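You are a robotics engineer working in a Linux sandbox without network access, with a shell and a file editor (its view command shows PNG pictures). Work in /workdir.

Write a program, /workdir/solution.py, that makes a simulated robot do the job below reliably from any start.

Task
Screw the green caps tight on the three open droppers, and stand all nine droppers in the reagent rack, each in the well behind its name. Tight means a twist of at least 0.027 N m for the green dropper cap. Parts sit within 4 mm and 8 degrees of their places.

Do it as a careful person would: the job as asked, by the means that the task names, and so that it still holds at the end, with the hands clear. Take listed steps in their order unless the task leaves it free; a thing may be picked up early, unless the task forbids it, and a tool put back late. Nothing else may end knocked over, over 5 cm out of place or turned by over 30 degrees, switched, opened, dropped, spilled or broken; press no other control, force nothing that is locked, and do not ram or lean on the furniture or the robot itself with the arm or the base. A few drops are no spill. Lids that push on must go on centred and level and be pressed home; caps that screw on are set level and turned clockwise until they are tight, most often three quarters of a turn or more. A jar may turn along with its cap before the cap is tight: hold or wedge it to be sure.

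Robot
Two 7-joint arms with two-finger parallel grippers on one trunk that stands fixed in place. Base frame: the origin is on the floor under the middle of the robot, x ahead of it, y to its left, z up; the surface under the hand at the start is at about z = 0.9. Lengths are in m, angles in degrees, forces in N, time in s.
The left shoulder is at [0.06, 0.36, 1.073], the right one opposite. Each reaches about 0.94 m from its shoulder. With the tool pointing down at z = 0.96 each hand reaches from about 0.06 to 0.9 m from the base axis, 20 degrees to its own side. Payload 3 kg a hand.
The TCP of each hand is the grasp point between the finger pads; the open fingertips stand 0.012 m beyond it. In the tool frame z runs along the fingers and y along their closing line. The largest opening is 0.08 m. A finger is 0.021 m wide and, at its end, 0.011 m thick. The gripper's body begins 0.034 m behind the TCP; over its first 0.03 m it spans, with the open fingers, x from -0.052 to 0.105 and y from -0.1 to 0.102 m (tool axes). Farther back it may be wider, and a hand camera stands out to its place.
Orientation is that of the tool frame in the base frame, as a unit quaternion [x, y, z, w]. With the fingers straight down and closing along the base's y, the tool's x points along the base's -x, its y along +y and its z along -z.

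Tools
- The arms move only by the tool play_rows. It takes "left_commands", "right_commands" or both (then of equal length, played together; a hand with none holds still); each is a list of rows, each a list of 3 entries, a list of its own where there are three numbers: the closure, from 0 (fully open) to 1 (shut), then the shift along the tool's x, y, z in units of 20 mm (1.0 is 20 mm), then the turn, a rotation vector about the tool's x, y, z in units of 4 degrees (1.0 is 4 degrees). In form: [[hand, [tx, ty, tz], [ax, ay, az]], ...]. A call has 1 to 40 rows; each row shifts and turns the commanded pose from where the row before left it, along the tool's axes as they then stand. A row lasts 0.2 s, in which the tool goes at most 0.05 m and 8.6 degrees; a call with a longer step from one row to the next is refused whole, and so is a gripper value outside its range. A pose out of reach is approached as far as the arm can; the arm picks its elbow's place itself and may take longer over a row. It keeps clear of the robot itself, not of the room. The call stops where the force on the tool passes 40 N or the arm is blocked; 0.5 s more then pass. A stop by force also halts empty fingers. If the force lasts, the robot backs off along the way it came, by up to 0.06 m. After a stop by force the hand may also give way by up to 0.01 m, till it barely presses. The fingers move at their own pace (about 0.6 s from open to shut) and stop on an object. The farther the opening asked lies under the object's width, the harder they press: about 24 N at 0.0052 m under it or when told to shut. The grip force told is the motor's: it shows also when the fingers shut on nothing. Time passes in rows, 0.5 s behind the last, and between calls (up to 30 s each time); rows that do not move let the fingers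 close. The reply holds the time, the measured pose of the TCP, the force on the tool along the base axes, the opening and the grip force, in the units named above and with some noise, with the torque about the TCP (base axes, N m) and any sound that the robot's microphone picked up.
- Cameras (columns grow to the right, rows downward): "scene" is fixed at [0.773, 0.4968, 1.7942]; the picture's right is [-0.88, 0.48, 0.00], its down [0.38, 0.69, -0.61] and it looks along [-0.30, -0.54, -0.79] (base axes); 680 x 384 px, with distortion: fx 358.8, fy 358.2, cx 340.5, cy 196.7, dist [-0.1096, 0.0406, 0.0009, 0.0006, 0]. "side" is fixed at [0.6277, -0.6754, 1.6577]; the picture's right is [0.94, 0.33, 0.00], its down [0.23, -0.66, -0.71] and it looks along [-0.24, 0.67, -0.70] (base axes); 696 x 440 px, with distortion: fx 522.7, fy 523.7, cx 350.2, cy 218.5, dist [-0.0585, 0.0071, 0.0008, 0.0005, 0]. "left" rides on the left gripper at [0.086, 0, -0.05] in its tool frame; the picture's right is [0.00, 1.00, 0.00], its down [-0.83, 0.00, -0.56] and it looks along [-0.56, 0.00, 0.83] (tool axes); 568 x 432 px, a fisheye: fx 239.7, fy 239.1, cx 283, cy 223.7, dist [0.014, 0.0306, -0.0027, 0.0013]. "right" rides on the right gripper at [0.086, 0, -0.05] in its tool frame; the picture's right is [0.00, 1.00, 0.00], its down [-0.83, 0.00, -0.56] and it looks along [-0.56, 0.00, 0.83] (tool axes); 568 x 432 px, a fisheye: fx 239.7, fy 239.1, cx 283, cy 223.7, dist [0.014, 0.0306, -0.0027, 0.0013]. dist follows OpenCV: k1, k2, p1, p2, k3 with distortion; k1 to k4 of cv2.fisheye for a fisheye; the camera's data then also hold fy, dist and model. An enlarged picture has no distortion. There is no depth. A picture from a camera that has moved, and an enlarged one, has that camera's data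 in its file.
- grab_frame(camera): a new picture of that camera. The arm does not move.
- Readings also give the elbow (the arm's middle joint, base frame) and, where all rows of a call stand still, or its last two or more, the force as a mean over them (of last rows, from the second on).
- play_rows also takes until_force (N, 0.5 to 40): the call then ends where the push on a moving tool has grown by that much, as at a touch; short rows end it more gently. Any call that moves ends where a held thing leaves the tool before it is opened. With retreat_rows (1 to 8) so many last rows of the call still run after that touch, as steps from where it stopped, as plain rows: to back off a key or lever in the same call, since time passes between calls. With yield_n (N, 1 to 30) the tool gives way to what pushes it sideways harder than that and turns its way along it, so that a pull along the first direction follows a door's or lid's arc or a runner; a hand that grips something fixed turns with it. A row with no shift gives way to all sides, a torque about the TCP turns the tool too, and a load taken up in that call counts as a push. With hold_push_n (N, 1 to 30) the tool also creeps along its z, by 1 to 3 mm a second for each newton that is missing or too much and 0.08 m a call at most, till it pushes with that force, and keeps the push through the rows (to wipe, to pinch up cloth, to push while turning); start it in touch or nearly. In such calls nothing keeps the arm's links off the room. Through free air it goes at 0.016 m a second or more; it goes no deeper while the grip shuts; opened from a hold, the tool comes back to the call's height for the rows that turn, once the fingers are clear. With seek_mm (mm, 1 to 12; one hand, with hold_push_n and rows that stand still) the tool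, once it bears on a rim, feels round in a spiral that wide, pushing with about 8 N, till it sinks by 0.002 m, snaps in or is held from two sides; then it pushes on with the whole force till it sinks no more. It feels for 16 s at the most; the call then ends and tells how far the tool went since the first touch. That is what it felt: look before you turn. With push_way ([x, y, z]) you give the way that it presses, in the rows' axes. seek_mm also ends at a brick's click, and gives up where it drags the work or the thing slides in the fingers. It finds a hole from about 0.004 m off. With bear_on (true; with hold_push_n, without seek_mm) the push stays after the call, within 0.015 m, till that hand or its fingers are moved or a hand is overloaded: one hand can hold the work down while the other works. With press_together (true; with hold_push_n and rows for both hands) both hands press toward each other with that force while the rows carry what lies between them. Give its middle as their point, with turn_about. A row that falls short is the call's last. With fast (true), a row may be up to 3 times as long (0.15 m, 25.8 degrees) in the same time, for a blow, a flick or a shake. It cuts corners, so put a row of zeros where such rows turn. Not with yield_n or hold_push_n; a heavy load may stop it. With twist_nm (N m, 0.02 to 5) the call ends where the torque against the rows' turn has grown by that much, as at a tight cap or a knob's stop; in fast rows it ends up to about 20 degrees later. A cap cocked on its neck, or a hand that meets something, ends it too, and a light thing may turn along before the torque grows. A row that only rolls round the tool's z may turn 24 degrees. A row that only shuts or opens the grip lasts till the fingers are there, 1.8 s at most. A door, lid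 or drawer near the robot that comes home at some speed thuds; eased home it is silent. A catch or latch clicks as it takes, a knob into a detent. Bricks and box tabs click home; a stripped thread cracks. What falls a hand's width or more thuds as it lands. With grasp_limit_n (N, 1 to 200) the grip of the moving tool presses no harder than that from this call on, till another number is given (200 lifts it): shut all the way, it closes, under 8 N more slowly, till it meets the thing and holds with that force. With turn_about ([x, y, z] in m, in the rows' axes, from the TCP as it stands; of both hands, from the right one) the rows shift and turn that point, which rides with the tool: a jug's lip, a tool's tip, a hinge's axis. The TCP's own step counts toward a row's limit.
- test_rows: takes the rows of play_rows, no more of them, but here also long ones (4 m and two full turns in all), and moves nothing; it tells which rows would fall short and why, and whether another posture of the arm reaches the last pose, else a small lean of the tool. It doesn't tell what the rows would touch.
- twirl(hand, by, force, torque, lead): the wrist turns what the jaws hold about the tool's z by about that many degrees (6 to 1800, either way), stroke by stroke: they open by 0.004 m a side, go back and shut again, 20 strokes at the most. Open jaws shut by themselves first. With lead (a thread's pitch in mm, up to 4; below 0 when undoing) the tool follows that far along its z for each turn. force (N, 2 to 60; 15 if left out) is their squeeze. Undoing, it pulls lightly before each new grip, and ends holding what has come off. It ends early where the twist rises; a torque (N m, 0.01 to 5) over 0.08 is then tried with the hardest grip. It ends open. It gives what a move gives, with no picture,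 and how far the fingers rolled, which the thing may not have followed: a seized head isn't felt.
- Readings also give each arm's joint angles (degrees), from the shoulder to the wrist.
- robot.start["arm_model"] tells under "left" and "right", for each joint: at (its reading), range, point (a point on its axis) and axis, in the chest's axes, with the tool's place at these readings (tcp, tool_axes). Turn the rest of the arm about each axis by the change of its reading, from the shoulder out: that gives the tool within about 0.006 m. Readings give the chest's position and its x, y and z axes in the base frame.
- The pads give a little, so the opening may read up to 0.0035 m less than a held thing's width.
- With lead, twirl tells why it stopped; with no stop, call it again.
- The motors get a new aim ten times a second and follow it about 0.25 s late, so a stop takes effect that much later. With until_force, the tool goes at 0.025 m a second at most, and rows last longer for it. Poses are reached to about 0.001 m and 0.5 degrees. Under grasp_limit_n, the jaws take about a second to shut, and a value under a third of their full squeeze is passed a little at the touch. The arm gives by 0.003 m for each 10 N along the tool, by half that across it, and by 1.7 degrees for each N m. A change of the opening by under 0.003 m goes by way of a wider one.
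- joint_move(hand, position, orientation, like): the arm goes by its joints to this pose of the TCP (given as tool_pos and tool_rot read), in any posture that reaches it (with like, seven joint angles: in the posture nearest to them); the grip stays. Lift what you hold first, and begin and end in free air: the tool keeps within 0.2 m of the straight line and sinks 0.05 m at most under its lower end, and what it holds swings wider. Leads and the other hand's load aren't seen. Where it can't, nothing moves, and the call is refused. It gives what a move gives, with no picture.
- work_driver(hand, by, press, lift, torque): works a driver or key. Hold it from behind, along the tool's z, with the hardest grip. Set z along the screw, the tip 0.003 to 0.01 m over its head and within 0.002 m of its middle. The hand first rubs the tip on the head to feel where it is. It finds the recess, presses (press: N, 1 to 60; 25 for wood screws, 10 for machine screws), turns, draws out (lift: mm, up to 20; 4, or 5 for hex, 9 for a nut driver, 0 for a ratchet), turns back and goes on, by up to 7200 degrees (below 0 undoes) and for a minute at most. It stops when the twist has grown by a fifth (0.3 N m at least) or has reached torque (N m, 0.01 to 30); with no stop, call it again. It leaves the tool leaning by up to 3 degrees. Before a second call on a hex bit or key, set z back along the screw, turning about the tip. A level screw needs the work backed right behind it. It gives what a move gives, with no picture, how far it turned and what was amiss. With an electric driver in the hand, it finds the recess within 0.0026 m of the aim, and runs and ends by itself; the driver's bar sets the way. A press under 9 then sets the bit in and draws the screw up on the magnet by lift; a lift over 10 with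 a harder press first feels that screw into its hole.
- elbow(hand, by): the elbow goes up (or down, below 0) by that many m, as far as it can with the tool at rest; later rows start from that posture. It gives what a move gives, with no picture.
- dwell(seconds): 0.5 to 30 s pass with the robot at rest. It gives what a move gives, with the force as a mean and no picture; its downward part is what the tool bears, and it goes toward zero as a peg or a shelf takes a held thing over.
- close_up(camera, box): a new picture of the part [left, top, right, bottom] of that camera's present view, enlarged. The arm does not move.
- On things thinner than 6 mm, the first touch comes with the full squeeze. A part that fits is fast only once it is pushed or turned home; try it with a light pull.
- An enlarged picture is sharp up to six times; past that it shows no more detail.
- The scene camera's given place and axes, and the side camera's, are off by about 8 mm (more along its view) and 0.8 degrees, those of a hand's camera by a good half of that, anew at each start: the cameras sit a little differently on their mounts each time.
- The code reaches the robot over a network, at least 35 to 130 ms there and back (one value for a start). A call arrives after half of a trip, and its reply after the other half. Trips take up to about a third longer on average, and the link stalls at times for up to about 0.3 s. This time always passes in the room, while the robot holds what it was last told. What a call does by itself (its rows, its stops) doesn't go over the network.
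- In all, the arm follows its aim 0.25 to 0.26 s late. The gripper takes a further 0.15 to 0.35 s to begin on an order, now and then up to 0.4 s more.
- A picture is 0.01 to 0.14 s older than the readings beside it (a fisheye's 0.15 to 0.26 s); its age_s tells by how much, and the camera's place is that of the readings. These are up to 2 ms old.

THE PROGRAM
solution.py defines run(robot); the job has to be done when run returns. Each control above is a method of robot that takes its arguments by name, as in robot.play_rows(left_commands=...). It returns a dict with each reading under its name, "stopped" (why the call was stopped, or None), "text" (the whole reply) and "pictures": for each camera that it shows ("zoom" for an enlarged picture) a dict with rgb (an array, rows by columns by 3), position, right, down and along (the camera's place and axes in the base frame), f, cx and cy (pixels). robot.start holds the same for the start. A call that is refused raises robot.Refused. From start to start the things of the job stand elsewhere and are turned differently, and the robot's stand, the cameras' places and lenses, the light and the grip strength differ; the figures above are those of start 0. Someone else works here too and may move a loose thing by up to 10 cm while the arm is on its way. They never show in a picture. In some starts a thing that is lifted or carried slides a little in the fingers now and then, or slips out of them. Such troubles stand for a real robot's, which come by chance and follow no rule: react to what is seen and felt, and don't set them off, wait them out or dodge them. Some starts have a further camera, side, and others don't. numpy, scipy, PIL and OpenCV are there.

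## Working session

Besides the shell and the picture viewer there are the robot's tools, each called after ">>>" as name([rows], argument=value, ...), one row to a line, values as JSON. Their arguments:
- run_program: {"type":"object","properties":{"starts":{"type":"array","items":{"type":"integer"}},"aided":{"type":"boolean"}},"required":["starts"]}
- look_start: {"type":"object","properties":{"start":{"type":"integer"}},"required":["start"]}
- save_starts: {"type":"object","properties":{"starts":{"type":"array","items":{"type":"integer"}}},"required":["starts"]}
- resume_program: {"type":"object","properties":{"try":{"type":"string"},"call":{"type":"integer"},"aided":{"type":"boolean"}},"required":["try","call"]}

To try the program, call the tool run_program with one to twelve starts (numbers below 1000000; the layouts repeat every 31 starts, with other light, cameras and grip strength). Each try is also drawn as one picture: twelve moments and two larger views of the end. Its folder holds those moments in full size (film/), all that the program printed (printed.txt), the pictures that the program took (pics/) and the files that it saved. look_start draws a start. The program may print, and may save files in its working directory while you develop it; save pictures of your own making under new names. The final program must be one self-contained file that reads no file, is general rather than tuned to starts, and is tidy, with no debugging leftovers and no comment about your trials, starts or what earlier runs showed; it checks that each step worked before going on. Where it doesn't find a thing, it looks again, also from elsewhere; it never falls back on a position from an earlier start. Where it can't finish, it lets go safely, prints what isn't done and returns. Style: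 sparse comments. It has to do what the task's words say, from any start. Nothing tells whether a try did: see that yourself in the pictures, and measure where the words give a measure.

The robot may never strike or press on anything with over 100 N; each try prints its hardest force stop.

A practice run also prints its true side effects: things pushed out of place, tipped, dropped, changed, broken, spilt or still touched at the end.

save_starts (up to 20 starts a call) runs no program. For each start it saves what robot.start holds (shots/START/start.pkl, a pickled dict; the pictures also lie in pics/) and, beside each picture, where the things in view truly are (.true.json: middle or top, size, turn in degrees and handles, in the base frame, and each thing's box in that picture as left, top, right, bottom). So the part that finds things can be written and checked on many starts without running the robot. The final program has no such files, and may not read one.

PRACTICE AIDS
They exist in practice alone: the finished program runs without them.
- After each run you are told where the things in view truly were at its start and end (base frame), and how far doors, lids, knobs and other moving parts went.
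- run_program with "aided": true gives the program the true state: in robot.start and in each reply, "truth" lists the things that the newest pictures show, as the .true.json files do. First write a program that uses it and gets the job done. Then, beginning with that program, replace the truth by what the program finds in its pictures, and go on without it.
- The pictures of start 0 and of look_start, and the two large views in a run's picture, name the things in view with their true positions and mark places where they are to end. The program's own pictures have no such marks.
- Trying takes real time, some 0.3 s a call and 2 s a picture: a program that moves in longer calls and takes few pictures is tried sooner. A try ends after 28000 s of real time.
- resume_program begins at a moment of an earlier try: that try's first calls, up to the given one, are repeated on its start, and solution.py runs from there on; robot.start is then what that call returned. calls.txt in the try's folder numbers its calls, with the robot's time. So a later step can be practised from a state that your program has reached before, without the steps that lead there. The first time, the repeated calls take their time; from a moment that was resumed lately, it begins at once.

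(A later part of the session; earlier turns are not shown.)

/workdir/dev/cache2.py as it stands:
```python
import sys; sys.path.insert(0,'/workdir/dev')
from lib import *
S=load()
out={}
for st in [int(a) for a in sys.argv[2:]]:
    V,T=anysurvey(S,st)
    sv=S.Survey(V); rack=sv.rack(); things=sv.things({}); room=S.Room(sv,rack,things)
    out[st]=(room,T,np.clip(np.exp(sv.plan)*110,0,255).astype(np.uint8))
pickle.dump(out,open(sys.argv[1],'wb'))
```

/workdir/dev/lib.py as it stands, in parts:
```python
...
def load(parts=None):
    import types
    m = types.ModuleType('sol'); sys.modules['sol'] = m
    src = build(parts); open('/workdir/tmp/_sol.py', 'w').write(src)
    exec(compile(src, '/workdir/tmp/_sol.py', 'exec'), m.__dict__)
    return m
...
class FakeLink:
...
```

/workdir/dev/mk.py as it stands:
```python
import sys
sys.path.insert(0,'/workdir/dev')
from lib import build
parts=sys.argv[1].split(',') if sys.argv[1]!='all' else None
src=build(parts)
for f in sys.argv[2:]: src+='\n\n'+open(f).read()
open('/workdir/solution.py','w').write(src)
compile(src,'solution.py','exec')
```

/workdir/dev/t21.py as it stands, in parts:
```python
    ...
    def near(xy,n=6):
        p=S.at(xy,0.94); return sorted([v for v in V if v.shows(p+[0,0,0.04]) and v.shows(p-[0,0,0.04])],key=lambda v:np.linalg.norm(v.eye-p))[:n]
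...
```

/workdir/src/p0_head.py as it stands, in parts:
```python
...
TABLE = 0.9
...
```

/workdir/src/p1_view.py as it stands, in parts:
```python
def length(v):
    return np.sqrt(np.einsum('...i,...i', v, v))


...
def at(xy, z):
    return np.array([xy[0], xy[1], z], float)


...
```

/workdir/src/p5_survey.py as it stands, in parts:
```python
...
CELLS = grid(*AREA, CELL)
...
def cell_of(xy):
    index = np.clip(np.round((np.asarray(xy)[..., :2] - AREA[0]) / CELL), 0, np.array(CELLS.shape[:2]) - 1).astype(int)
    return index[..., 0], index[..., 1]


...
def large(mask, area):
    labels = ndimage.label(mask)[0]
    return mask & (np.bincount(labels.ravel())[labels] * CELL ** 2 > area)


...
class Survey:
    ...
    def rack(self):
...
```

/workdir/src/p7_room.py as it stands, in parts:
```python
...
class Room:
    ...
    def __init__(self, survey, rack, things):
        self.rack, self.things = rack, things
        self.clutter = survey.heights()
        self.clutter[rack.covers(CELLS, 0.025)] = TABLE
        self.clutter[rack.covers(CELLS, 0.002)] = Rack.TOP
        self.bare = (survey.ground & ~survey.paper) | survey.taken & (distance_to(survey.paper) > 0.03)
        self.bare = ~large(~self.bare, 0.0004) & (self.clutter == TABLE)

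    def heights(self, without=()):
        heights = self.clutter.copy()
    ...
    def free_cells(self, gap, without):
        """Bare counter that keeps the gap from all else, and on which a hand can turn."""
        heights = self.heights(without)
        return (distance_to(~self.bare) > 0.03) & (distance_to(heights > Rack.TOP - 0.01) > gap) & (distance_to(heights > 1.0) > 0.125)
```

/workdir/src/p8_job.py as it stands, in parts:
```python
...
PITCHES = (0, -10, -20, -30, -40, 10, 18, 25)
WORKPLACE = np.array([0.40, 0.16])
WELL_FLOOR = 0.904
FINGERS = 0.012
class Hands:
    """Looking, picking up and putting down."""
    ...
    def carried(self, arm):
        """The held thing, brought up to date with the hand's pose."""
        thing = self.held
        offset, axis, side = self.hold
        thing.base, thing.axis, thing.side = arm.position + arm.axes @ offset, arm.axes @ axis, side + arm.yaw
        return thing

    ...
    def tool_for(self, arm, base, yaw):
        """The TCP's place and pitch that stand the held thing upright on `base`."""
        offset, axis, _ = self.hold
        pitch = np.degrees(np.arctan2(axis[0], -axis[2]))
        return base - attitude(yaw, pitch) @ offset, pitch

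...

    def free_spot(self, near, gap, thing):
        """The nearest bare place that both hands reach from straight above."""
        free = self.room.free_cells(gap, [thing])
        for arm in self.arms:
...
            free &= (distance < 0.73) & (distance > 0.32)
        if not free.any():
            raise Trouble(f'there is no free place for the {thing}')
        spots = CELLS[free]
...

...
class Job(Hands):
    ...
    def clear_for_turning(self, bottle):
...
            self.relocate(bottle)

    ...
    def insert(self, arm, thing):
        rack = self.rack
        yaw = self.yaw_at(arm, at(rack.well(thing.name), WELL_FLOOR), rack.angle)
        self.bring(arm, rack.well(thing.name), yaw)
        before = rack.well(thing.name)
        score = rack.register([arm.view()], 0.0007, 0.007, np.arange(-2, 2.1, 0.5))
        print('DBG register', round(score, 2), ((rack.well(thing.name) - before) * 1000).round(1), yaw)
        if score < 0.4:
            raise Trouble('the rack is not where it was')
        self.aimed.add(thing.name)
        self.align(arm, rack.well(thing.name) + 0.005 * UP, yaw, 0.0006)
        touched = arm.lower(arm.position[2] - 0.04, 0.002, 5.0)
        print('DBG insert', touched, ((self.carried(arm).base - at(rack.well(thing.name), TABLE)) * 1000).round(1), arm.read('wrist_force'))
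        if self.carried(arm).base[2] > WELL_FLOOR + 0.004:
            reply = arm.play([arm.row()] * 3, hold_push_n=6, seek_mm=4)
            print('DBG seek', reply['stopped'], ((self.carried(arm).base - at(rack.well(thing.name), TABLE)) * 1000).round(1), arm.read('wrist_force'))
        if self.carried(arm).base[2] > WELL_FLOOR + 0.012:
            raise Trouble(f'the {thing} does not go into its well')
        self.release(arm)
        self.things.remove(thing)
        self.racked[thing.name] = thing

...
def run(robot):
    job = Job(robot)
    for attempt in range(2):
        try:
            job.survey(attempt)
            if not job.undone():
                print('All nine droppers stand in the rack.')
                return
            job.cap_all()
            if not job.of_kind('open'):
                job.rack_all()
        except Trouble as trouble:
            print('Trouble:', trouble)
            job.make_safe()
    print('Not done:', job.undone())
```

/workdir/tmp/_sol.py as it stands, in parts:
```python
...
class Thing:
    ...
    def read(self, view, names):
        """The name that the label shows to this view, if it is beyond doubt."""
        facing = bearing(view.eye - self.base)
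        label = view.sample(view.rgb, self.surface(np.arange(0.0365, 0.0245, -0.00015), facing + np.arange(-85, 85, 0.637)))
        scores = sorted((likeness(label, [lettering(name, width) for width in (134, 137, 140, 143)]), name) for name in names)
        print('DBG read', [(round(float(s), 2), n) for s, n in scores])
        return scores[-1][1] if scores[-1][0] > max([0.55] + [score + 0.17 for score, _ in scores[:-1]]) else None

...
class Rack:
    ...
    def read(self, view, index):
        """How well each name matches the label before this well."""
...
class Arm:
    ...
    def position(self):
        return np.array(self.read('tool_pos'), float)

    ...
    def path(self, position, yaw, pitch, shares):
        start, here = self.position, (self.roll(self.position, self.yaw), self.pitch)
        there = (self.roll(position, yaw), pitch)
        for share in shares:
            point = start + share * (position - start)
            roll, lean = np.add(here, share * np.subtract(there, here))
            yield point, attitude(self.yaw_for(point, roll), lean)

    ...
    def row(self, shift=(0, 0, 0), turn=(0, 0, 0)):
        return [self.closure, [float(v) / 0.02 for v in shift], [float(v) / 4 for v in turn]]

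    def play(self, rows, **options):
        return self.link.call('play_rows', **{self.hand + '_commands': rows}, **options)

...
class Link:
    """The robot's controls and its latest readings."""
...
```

```bash
cd /workdir; cut -c1-210 runs/015_start0/printed.txt | sed 's/stopped in row/row/; s/the commanded pose is now the measured one//; s/(left hand): the torque grew by the amount asked;/TQ/' | head -90; tail -12 runs/015_start0/calls.txt | cut -c1-250
```

```text
DBG calib 897 0.187 [-1.01 -0.13  8.62  0.21 -0.37 -0.86]
DBG calib 1010 0.161 [ 5.65  1.93  0.11  0.29 -0.35 -0.23]
DBG rack [0 1 2 3 4 5 6 7 8] [0.76 0.83 0.86 0.9  0.91 0.81 0.8  0.79 0.85] [0.39 0.7  0.67 0.74 0.65 0.6  0.67 0.71 0.66]
DBG grasp green open dropper at (0.652, 0.180) left -52.5 0 0.0458 60.9
DBG inspect green open dropper at (0.652, 0.180) [-0.2  0.8  0. ] 0.61 0.0
DBG held green open dropper at (0.401, 0.157) [-0.1  0.1  0.4] [0.4 0.2] 0.54
DBG set down True [0.4001 0.1618 0.9   ]
DBG grasp green open dropper at (0.659, 0.277) left -45.0 0 0.0499 102.2
DBG inspect green open dropper at (0.659, 0.277) [0.4 0.2 0. ] 0.48 0.0
DBG held green open dropper at (0.392, 0.082) [ 3.4 -0.2 -0.3] [-3.4  0.1] 0.42
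DBG set down True [0.3945 0.0782 0.9011]
DBG grasp green open dropper at (0.778, 0.026) left -52.5 10 0.0263 132.1
DBG inspect green open dropper at (0.778, 0.027) [0.5 0.1 0. ] 0.47 0.0
DBG held green open dropper at (0.325, 0.136) [-0.6 -1.1 -0.9] [-18.   -0.6] 0.42
DBG set down True [0.3207 0.1356 0.9044]
DBG grasp green cap at (0.784, 0.197) left 7.5 0 0.02 172.5
DBG inspect green cap at (0.784, 0.197) [0. 0. 0.] 0.5 1.0
DBG held green cap at (0.400, 0.162) [-0.2  0.1 -0.8] [ 1.9 -0.2] 0.9
DBG inspect green open dropper at (0.399, 0.162) [-0.6  0.1  0. ] 0.47 0.0
DBG held green cap at (0.398, 0.163) [-0.5  0.3 -0.2] [ 4.8 -0.6] 0.77
DBG inspect green open dropper at (0.399, 0.162) [0.  0.1 0. ] 0.52 0.0
DBG settle 0.0003 [-0.0003 -0.      0.0001] 0.33
DBG seat True [ 0.3  0.1 71.4] [-0.8  1.3 62. ] [-0.8, 0.8, 0.3]
DBG twist 252 None [0.4002 0.1619 0.9809] [-0.2, -0.4, 12.4] [-0.08, 0.01, -0.03]
DBG twist 40 None [0.4008 0.1608 0.9804] [-1.6, -0.7, 12.6] [-0.08, 0.09, 0.02]
DBG settle 0.0005 [-0.0004  0.0005 -0.0006] 0.28
DBG twist 59 row 20 TQ  [0.4013 0.1609 0.9773] [0.4, 0.3, 0.3] [0.0, 0.02, -0.02]
DBG twist 4 row 7 TQ  [0.4021 0.1606 0.9771] [-0.2, 0.5, 0.2] [-0.01, 0.02, -0.02]
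DBG inspect green capped dropper at (0.404, 0.160) [ 4.2 -1.9  0. ] 0.69 1.0
DBG tight 360.99263512737207 2 -0.0
DBG grasp green cap at (0.731, 0.109) left -15.0 0 0.0188 254.7
DBG inspect green cap at (0.731, 0.109) [0.  0.3 0. ] 0.56 1.0
DBG held green cap at (0.397, 0.075) [-0.1  0.2 -0.2] [ 0.6 -0.4] 0.68
DBG inspect green open dropper at (0.394, 0.075) [-0.1 -3.3  0. ] 0.6 0.0
DBG held green cap at (0.393, 0.078) [-0.4  0.1 -0. ] [ 1.6 -0.4] 0.74
DBG inspect green open dropper at (0.395, 0.075) [ 0.1 -0.2  0. ] 0.59 0.0
DBG settle 0.0003 [-0.0003 -0.0002  0.0002] 0.23
DBG seat True [ 0.4  0.1 71.3] [-0.   1.5 61.5] [0.0, 0.3, 0.1]
DBG twist 252 None [0.3958 0.0746 0.9812] [-0.8, 0.7, 12.5] [-0.06, 0.03, -0.03]
DBG twist 40 None [0.3961 0.0748 0.9807] [0.1, 0.3, 14.7] [-0.05, 0.02, -0.05]
DBG twist 61 row 20 TQ  [0.3971 0.0739 0.9771] [0.5, -0.7, 0.8] [-0.04, 0.05, -0.01]
DBG twist 3 row 6 TQ  [0.3973 0.0737 0.977 ] [-0.9, 0.2, 1.1] [-0.01, 0.03, -0.05]
DBG inspect green capped dropper at (0.397, 0.075) [2.4 0.4 0. ] 0.67 1.0
DBG tight 362.8877011442746 2 0.3
DBG grasp green cap at (0.809, 0.095) left -30.0 10 0.0183 322.6
DBG inspect green cap at (0.809, 0.095) [ 0.2 -0.3  0. ] 0.53 1.0
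DBG held green cap at (0.345, 0.206) [-0.1  0.1  0.1] [-17.3  -0. ] 0.74
Trouble: the green cap at (0.345, 0.206) met something
DBG held green cap at (0.356, 0.230) [-0.  -0.  -0.1] [-15.3  -0.1] 0.65
DBG set down True [0.3556 0.2307 0.9034]
DBG grasp green cap at (0.355, 0.234) left -60.0 0 0.0196 402.9
DBG inspect green cap at (0.355, 0.234) [ 0.2 -0.3  0. ] 0.6 1.0
DBG held green cap at (0.312, 0.137) [-0.4  0.2 -0.4] [3.6 0.1] 0.65
DBG inspect green open dropper at (0.314, 0.137) [ 0.7 -0.4  0. ] 0.63 0.0
DBG held green cap at (0.314, 0.137) [-0.1 -0.   0.1] [6.2 0.3] 0.82
DBG inspect green open dropper at (0.314, 0.137) [-0.2  0.   0. ] 0.58 0.0
DBG settle 0.0003 [-0.0007  0.0003 -0.0002] 0.09
DBG seat True [ 0.7 -0.3 71.7] [ 0.2  0.5 61.8] [0.6, 0.3, 1.0]
DBG twist 252 None [0.3163 0.1349 0.9815] [-0.8, 2.1, 15.3] [0.05, 0.04, 0.02]
DBG twist 40 None [0.3158 0.1347 0.9811] [0.3, -0.9, 11.4] [-0.16, 0.02, -0.01]
DBG settle 0.0005 [-0.0001 -0.0004  0.    ] 0.25
DBG twist 60 row 20 TQ  [0.317  0.1347 0.9773] [-0.8, -0.1, -0.3] [-0.05, 0.0, -0.03]
DBG twist 4 row 7 TQ  [0.3175 0.1346 0.9771] [-0.2, 0.4, 0.8] [-0.03, 0.0, 0.02]
DBG inspect green capped dropper at (0.318, 0.135) [ 4.  -1.8  0. ] 0.66 1.0
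DBG tight 361.6177483238823 2 -0.1
DBG inspect green capped dropper at (0.318, 0.135) [-0.1  0.1  0. ] 0.64 1.0
DBG read [(0.23, 'ALKALINITY DYE'), (0.33, 'THIOSULFATE'), (0.74, 'ACID TITRANT')]
DBG side 264.0 264.0 252.0 0.122
DBG grasp acid titrant capped dropper at (0.318, 0.135) right 82.5 0 0.016 504.0
DBG inspect acid titrant capped dropper at (0.318, 0.135) [-0.2 -0.1  0. ] 0.66 1.0
DBG held acid titrant capped dropper at (0.406, -0.260) [ 4.5  0.2 -0.4] [-2.9  0.5] 0.74
DBG register 0.84 [0.1 0.  0. ] 0.0
DBG insert True [-1.  -0.2  8.5] [0.2, 0.2, 0.1]
DBG seek None [-4.3 -1.   6.3] [-2.7, -8.7, 6.8]
DBG inspect green capped dropper at (0.397, 0.074) [ 0.6 -0.5  0. ] 0.6 1.0
DBG read [(0.33, 'ALKALINITY DYE'), (0.4, 'ACID TITRANT'), (0.65, 'THIOSULFATE')]
DBG side 156.0 156.0 152.0 0.139
DBG grasp thiosulfate capped dropper at (0.397, 0.074) right -30.0 0 0.0281 556.9
DBG inspect thiosulfate capped dropper at (0.397, 0.074) [ 0.1 -0.2  0. ] 0.58 1.0
DBG held thiosulfate capped dropper at (0.403, -0.143) [ 4.   0.2 -0.5] [-3.2 -0.2] 0.72
DBG register 0.8 [ 0.9 -3.6  0. ] 0.0
DBG settle 0.0006 [0.0006 0.001  0.0003] 0.23
DBG insert True [-1.1 -0.8  8.5] [-0.5, 0.0, 1.0]
DBG seek None [ 0.7 -1.   6.4] [-0.8, 0.9, 5.2]
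DBG grasp alkalinity dye capped dropper at (0.403, 0.160) right 22.5 0 0.0627 607.4
DBG inspect alkalinity dye capped dropper at (0.404, 0.160) [ 0.6 -0.5  0. ] 0.68 1.0
DBG held alkalinity dye capped dropper at (0.410, -0.207) [ 0.1  0.5 -0.1] [-0.5  0.5] 0.7
DBG register 0.83 [-0.1 -1.2  0. ] 45.0
DBG insert True [-0.6  0.6  7.2] [0.6, -0.3, 0.7]
DBG inspect yellow capped dropper at (0.547, -0.195) [ 0.  -0.5  0. ] 0.58 1.0
340 647.8 s close_up
341 651.6 s play_rows
342 652.4 s play_rows
343 652.5 s close_up
344 653.7 s play_rows
345 655.5 s play_rows
346 656.8 s play_rows
347 658.5 s play_rows
348 659.7 s play_rows
349 660.9 s play_rows
350 663.9 s play_rows
351 665.5 s play_rows
```

View /workdir/runs/015_start0/film.png

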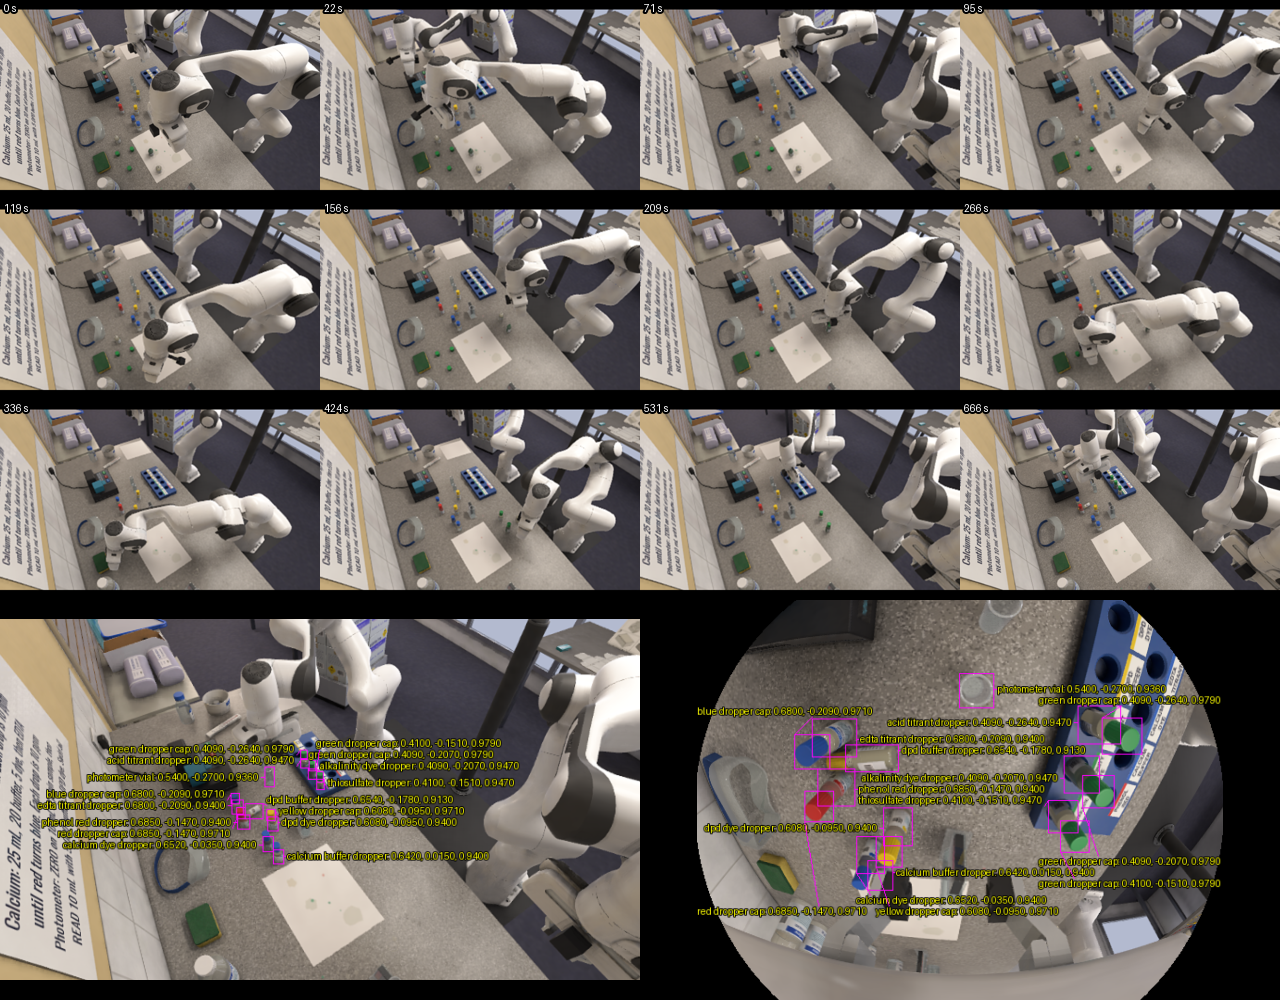

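```bash
cd /workdir; python3 - <<'EOF'
p='src/p8_job.py'; s=open(p).read()
s=s.replace("np.arctan2(axis[0], -axis[2])","np.arctan2(-axis[0], -axis[2])")
s=s.replace("WELL_FLOOR = 0.904","WELL_FLOOR = 0.907")
s=s.replace("for attempt in range(2):","for attempt in range(5):")
s=s.replace("if self.carried(arm).base[2] > WELL_FLOOR + 0.004:\n            reply = arm.play([arm.row()] * 3, hold_push_n=6, seek_mm=4)","if self.carried(arm).base[2] > WELL_FLOOR + 0.012:\n            reply = arm.play([arm.row()] * 3, hold_push_n=4, seek_mm=3)")
s=s.replace("        return at(spots[np.argmin(length(spots - near[:2]))], TABLE)","        costs = length(spots - near[:2]) + 2 * np.maximum(self.room.edge + 0.15 - spots[:, 0], 0)\n        return at(spots[np.argmin(costs)], TABLE)")
s=s.replace("WORKPLACE = np.array([0.40, 0.16])","WORKPLACE = np.array([0.46, 0.14])")
s=s.replace("        if length(self.free_spot(bottle.base, 0.055, bottle) - bottle.base) > 0.003:","        if not self.room.free_cells(0.055, [bottle])[cell_of(bottle.base)] or self.reach_both(bottle.base[:2]) < 0:")
s=s.replace('''        free = self.room.free_cells(gap, [thing])
        for arm in self.arms:
            distance = length(CELLS - arm.shoulder[:2])
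            free &= (distance < 0.73) & (distance > 0.32)
''','''        free = self.room.free_cells(gap, [thing]) & (self.reach_both(CELLS) > 0.005)
''')
s=s.replace('''    def free_spot(self, near, gap, thing):''','''    def reach_both(self, xy):
        return np.min([0.205 - abs(length(xy - arm.shoulder[:2]) - 0.53) for arm in self.arms], 0)

    def free_spot(self, near, gap, thing):''')
open(p,'w').write(s)
p='src/p7_room.py'; s=open(p).read()
s=s.replace("        self.bare = ~large(~self.bare, 0.0004) & (self.clutter == TABLE)\n","        self.bare = ~large(~self.bare, 0.0004) & (self.clutter == TABLE)\n        self.edge = CELLS[np.argmax(self.bare.mean(1) > 0.4), 0, 0]\n")
open(p,'w').write(s)
EOF
cat > dev/spy.py <<'EOF'
import json, pickle, time, builtins
_run = run
_log = open('log.txt', 'w', buffering=1)
_now = [0.0, 0]
def print(*a):
    builtins.print(f'{_now[0]:.0f}/{_now[1]}', *a, file=_log)
    if not str(a[0]).startswith('DBG'): _said.append(f'{_now[0]:.0f} ' + ' '.join(map(str, a))[:110])
_said = []
def run(robot):
    seen = []
    call = Link.call
    def spy(self, name, **a):
        _now[1] += 1
        r = call(self, name, **a)
        _now[0] = self.reading['time_s']
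        if r.get('truth'): seen.append((_now[1], _now[0], [(t['name'], t['centre'], t.get('size'), t.get('yaw_deg', t.get('turn'))) for t in r['truth']]))
        if 'heard' in r.get('text', ''): print('DBG', [l for l in r['text'].splitlines() if 'heard' in l], self.arms[0].position.round(3), self.arms[1].position.round(3))
        if r.get('stopped') and 'left the tool' in r['stopped']: print('DBG left', a.get('until_force'), self.arms[0].position.round(3), self.arms[1].position.round(3))
        return r
    Link.call = spy
    survey = Job.survey
    def logged(self, variant):
        print('DBG survey begins', variant)
        try: survey(self, variant)
        finally: pickle.dump({a.hand: a.mount for a in self.arms}, open('mount.pkl', 'wb'))
        print('DBG survey', list(self.racked), [f'{t} {t.score:.2f}' for t in self.things])
    Job.survey = logged
    t0 = time.time()
    try: _run(robot)
    finally:
        json.dump(seen, open('truth.json', 'w'))
        builtins.print('\n'.join(_said[-4:]), '| real', round(time.time() - t0), 'cpu', round(time.process_time()))
EOF
python3 -c "
import json; print(json.load(open('runs/015_start0/truth.json'))[0])"
(python3 dev/cache2.py tmp/roomsA.pkl 2 4 6 7 8 10 11 13 14 16 17 & sleep 1; python3 dev/cache2.py tmp/roomsB.pkl 0 1 3 5 9 12 15 18 22 27; wait)
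cat > dev/t33.py <<'EOF'
import sys; sys.path.insert(0,'/workdir/dev')
from lib import *
S=load(); L=FakeLink(S)
R={**pickle.load(open('tmp/roomsA.pkl','rb')),**pickle.load(open('tmp/roomsB.pkl','rb'))}
for st,(room,T,plan) in sorted(R.items()):
    H=S.Hands(L.robot); H.room=room; o=[]
    for t in [t for t in room.things if t.kind=='open']+[t for t in room.things if t.kind=='capped'][:2]:
        t.base=H.free_spot(S.WORKPLACE,0.07,t); o.append(t.base[:2].round(2))
    print(st,round(room.edge,3),room.rack.centre.round(2),*o)
EOF
python3 dev/t33.py
```

```text
[118.5, {'name': 'thiosulfate dropper', 'centre': [0.66, 0.277, 1.037], 'size': [0.026, 0.026, 0.081], 'yaw': -78.0, 'tilt': 1, 'foot_top_z': [0.996, 1.078]}]
0 0.24 [ 0.37 -0.26] [0.46 0.14] [0.46 0.06] [0.45 0.22] [0.38 0.09] [0.38 0.18]
1 0.234 [ 0.37 -0.26] [0.46 0.14] [0.46 0.06] [0.45 0.22] [0.38 0.09] [0.38 0.18]
2 0.242 [ 0.37 -0.26] [0.46 0.14] [0.46 0.06] [0.45 0.22] [0.38 0.09] [0.38 0.18]
3 0.224 [ 0.37 -0.26] [0.46 0.14] [0.46 0.06] [0.45 0.22] [0.38 0.11] [0.37 0.2 ]
4 0.246 [ 0.37 -0.26] [0.46 0.14] [0.46 0.06] [0.45 0.22] [0.38 0.09] [0.38 0.18]
5 0.242 [ 0.37 -0.26] [0.46 0.14] [0.46 0.06] [0.45 0.22] [0.38 0.09] [0.38 0.18]
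6 0.244 [ 0.37 -0.26] [0.46 0.14] [0.46 0.06] [0.45 0.22] [0.38 0.09] [0.38 0.18]
7 0.246 [ 0.37 -0.26] [0.46 0.14] [0.46 0.06] [0.45 0.22] [0.38 0.09] [0.38 0.18]
8 0.246 [ 0.37 -0.36] [0.45 0.14] [0.46 0.06] [0.45 0.22] [0.38 0.09] [0.37 0.18]
9 0.274 [ 0.42 -0.36] [0.46 0.14] [0.46 0.06] [0.46 0.22] [ 0.51 -0.01] [0.38 0.1 ]
10 0.238 [ 0.37 -0.16] [0.46 0.14] [0.46 0.22] [0.43 0.06] [0.38 0.18] [0.39 0.28]
11 0.24 [ 0.37 -0.26] [0.46 0.14] [0.46 0.06] [0.45 0.22] [0.38 0.09] [0.38 0.18]
12 0.234 [ 0.37 -0.16] [0.46 0.14] [0.46 0.22] [0.43 0.06] [0.38 0.18] [0.38 0.27]
13 0.272 [ 0.42 -0.21] [0.46 0.14] [0.46 0.06] [0.46 0.22] [0.38 0.1 ] [0.38 0.19]
14 0.272 [ 0.42 -0.16] [0.46 0.14] [0.46 0.22] [0.43 0.06] [0.38 0.18] [0.4  0.29]
15 0.238 [ 0.37 -0.31] [0.45 0.14] [0.46 0.06] [0.45 0.22] [0.38 0.09] [0.38 0.18]
16 0.272 [ 0.42 -0.26] [0.46 0.14] [0.46 0.06] [0.46 0.22] [0.38 0.1 ] [ 0.49 -0.02]
17 0.238 [ 0.37 -0.31] [0.45 0.14] [0.46 0.06] [0.45 0.22] [0.38 0.09] [0.38 0.18]
18 0.246 [ 0.37 -0.36] [0.45 0.14] [0.46 0.06] [0.45 0.22] [0.38 0.09] [0.37 0.18]
22 0.272 [ 0.42 -0.31] [0.46 0.14] [0.46 0.06] [0.46 0.22] [ 0.51 -0.01] [0.38 0.1 ]
27 0.274 [ 0.42 -0.31] [0.46 0.14] [0.46 0.06] [0.46 0.22] [ 0.51 -0.01] [0.38 0.1 ]
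```

```bash
cd /workdir; python3 - <<'EOF'
p='dev/spy.py'; s=open(p).read()
s=s.replace("[(t['name'], t['centre'], t.get('size'), t.get('yaw_deg', t.get('turn'))) for t in r['truth']]","r['truth']")
open(p,'w').write(s)
EOF
python3 dev/mk.py all dev/spy.py
```

```text
(no output)
```

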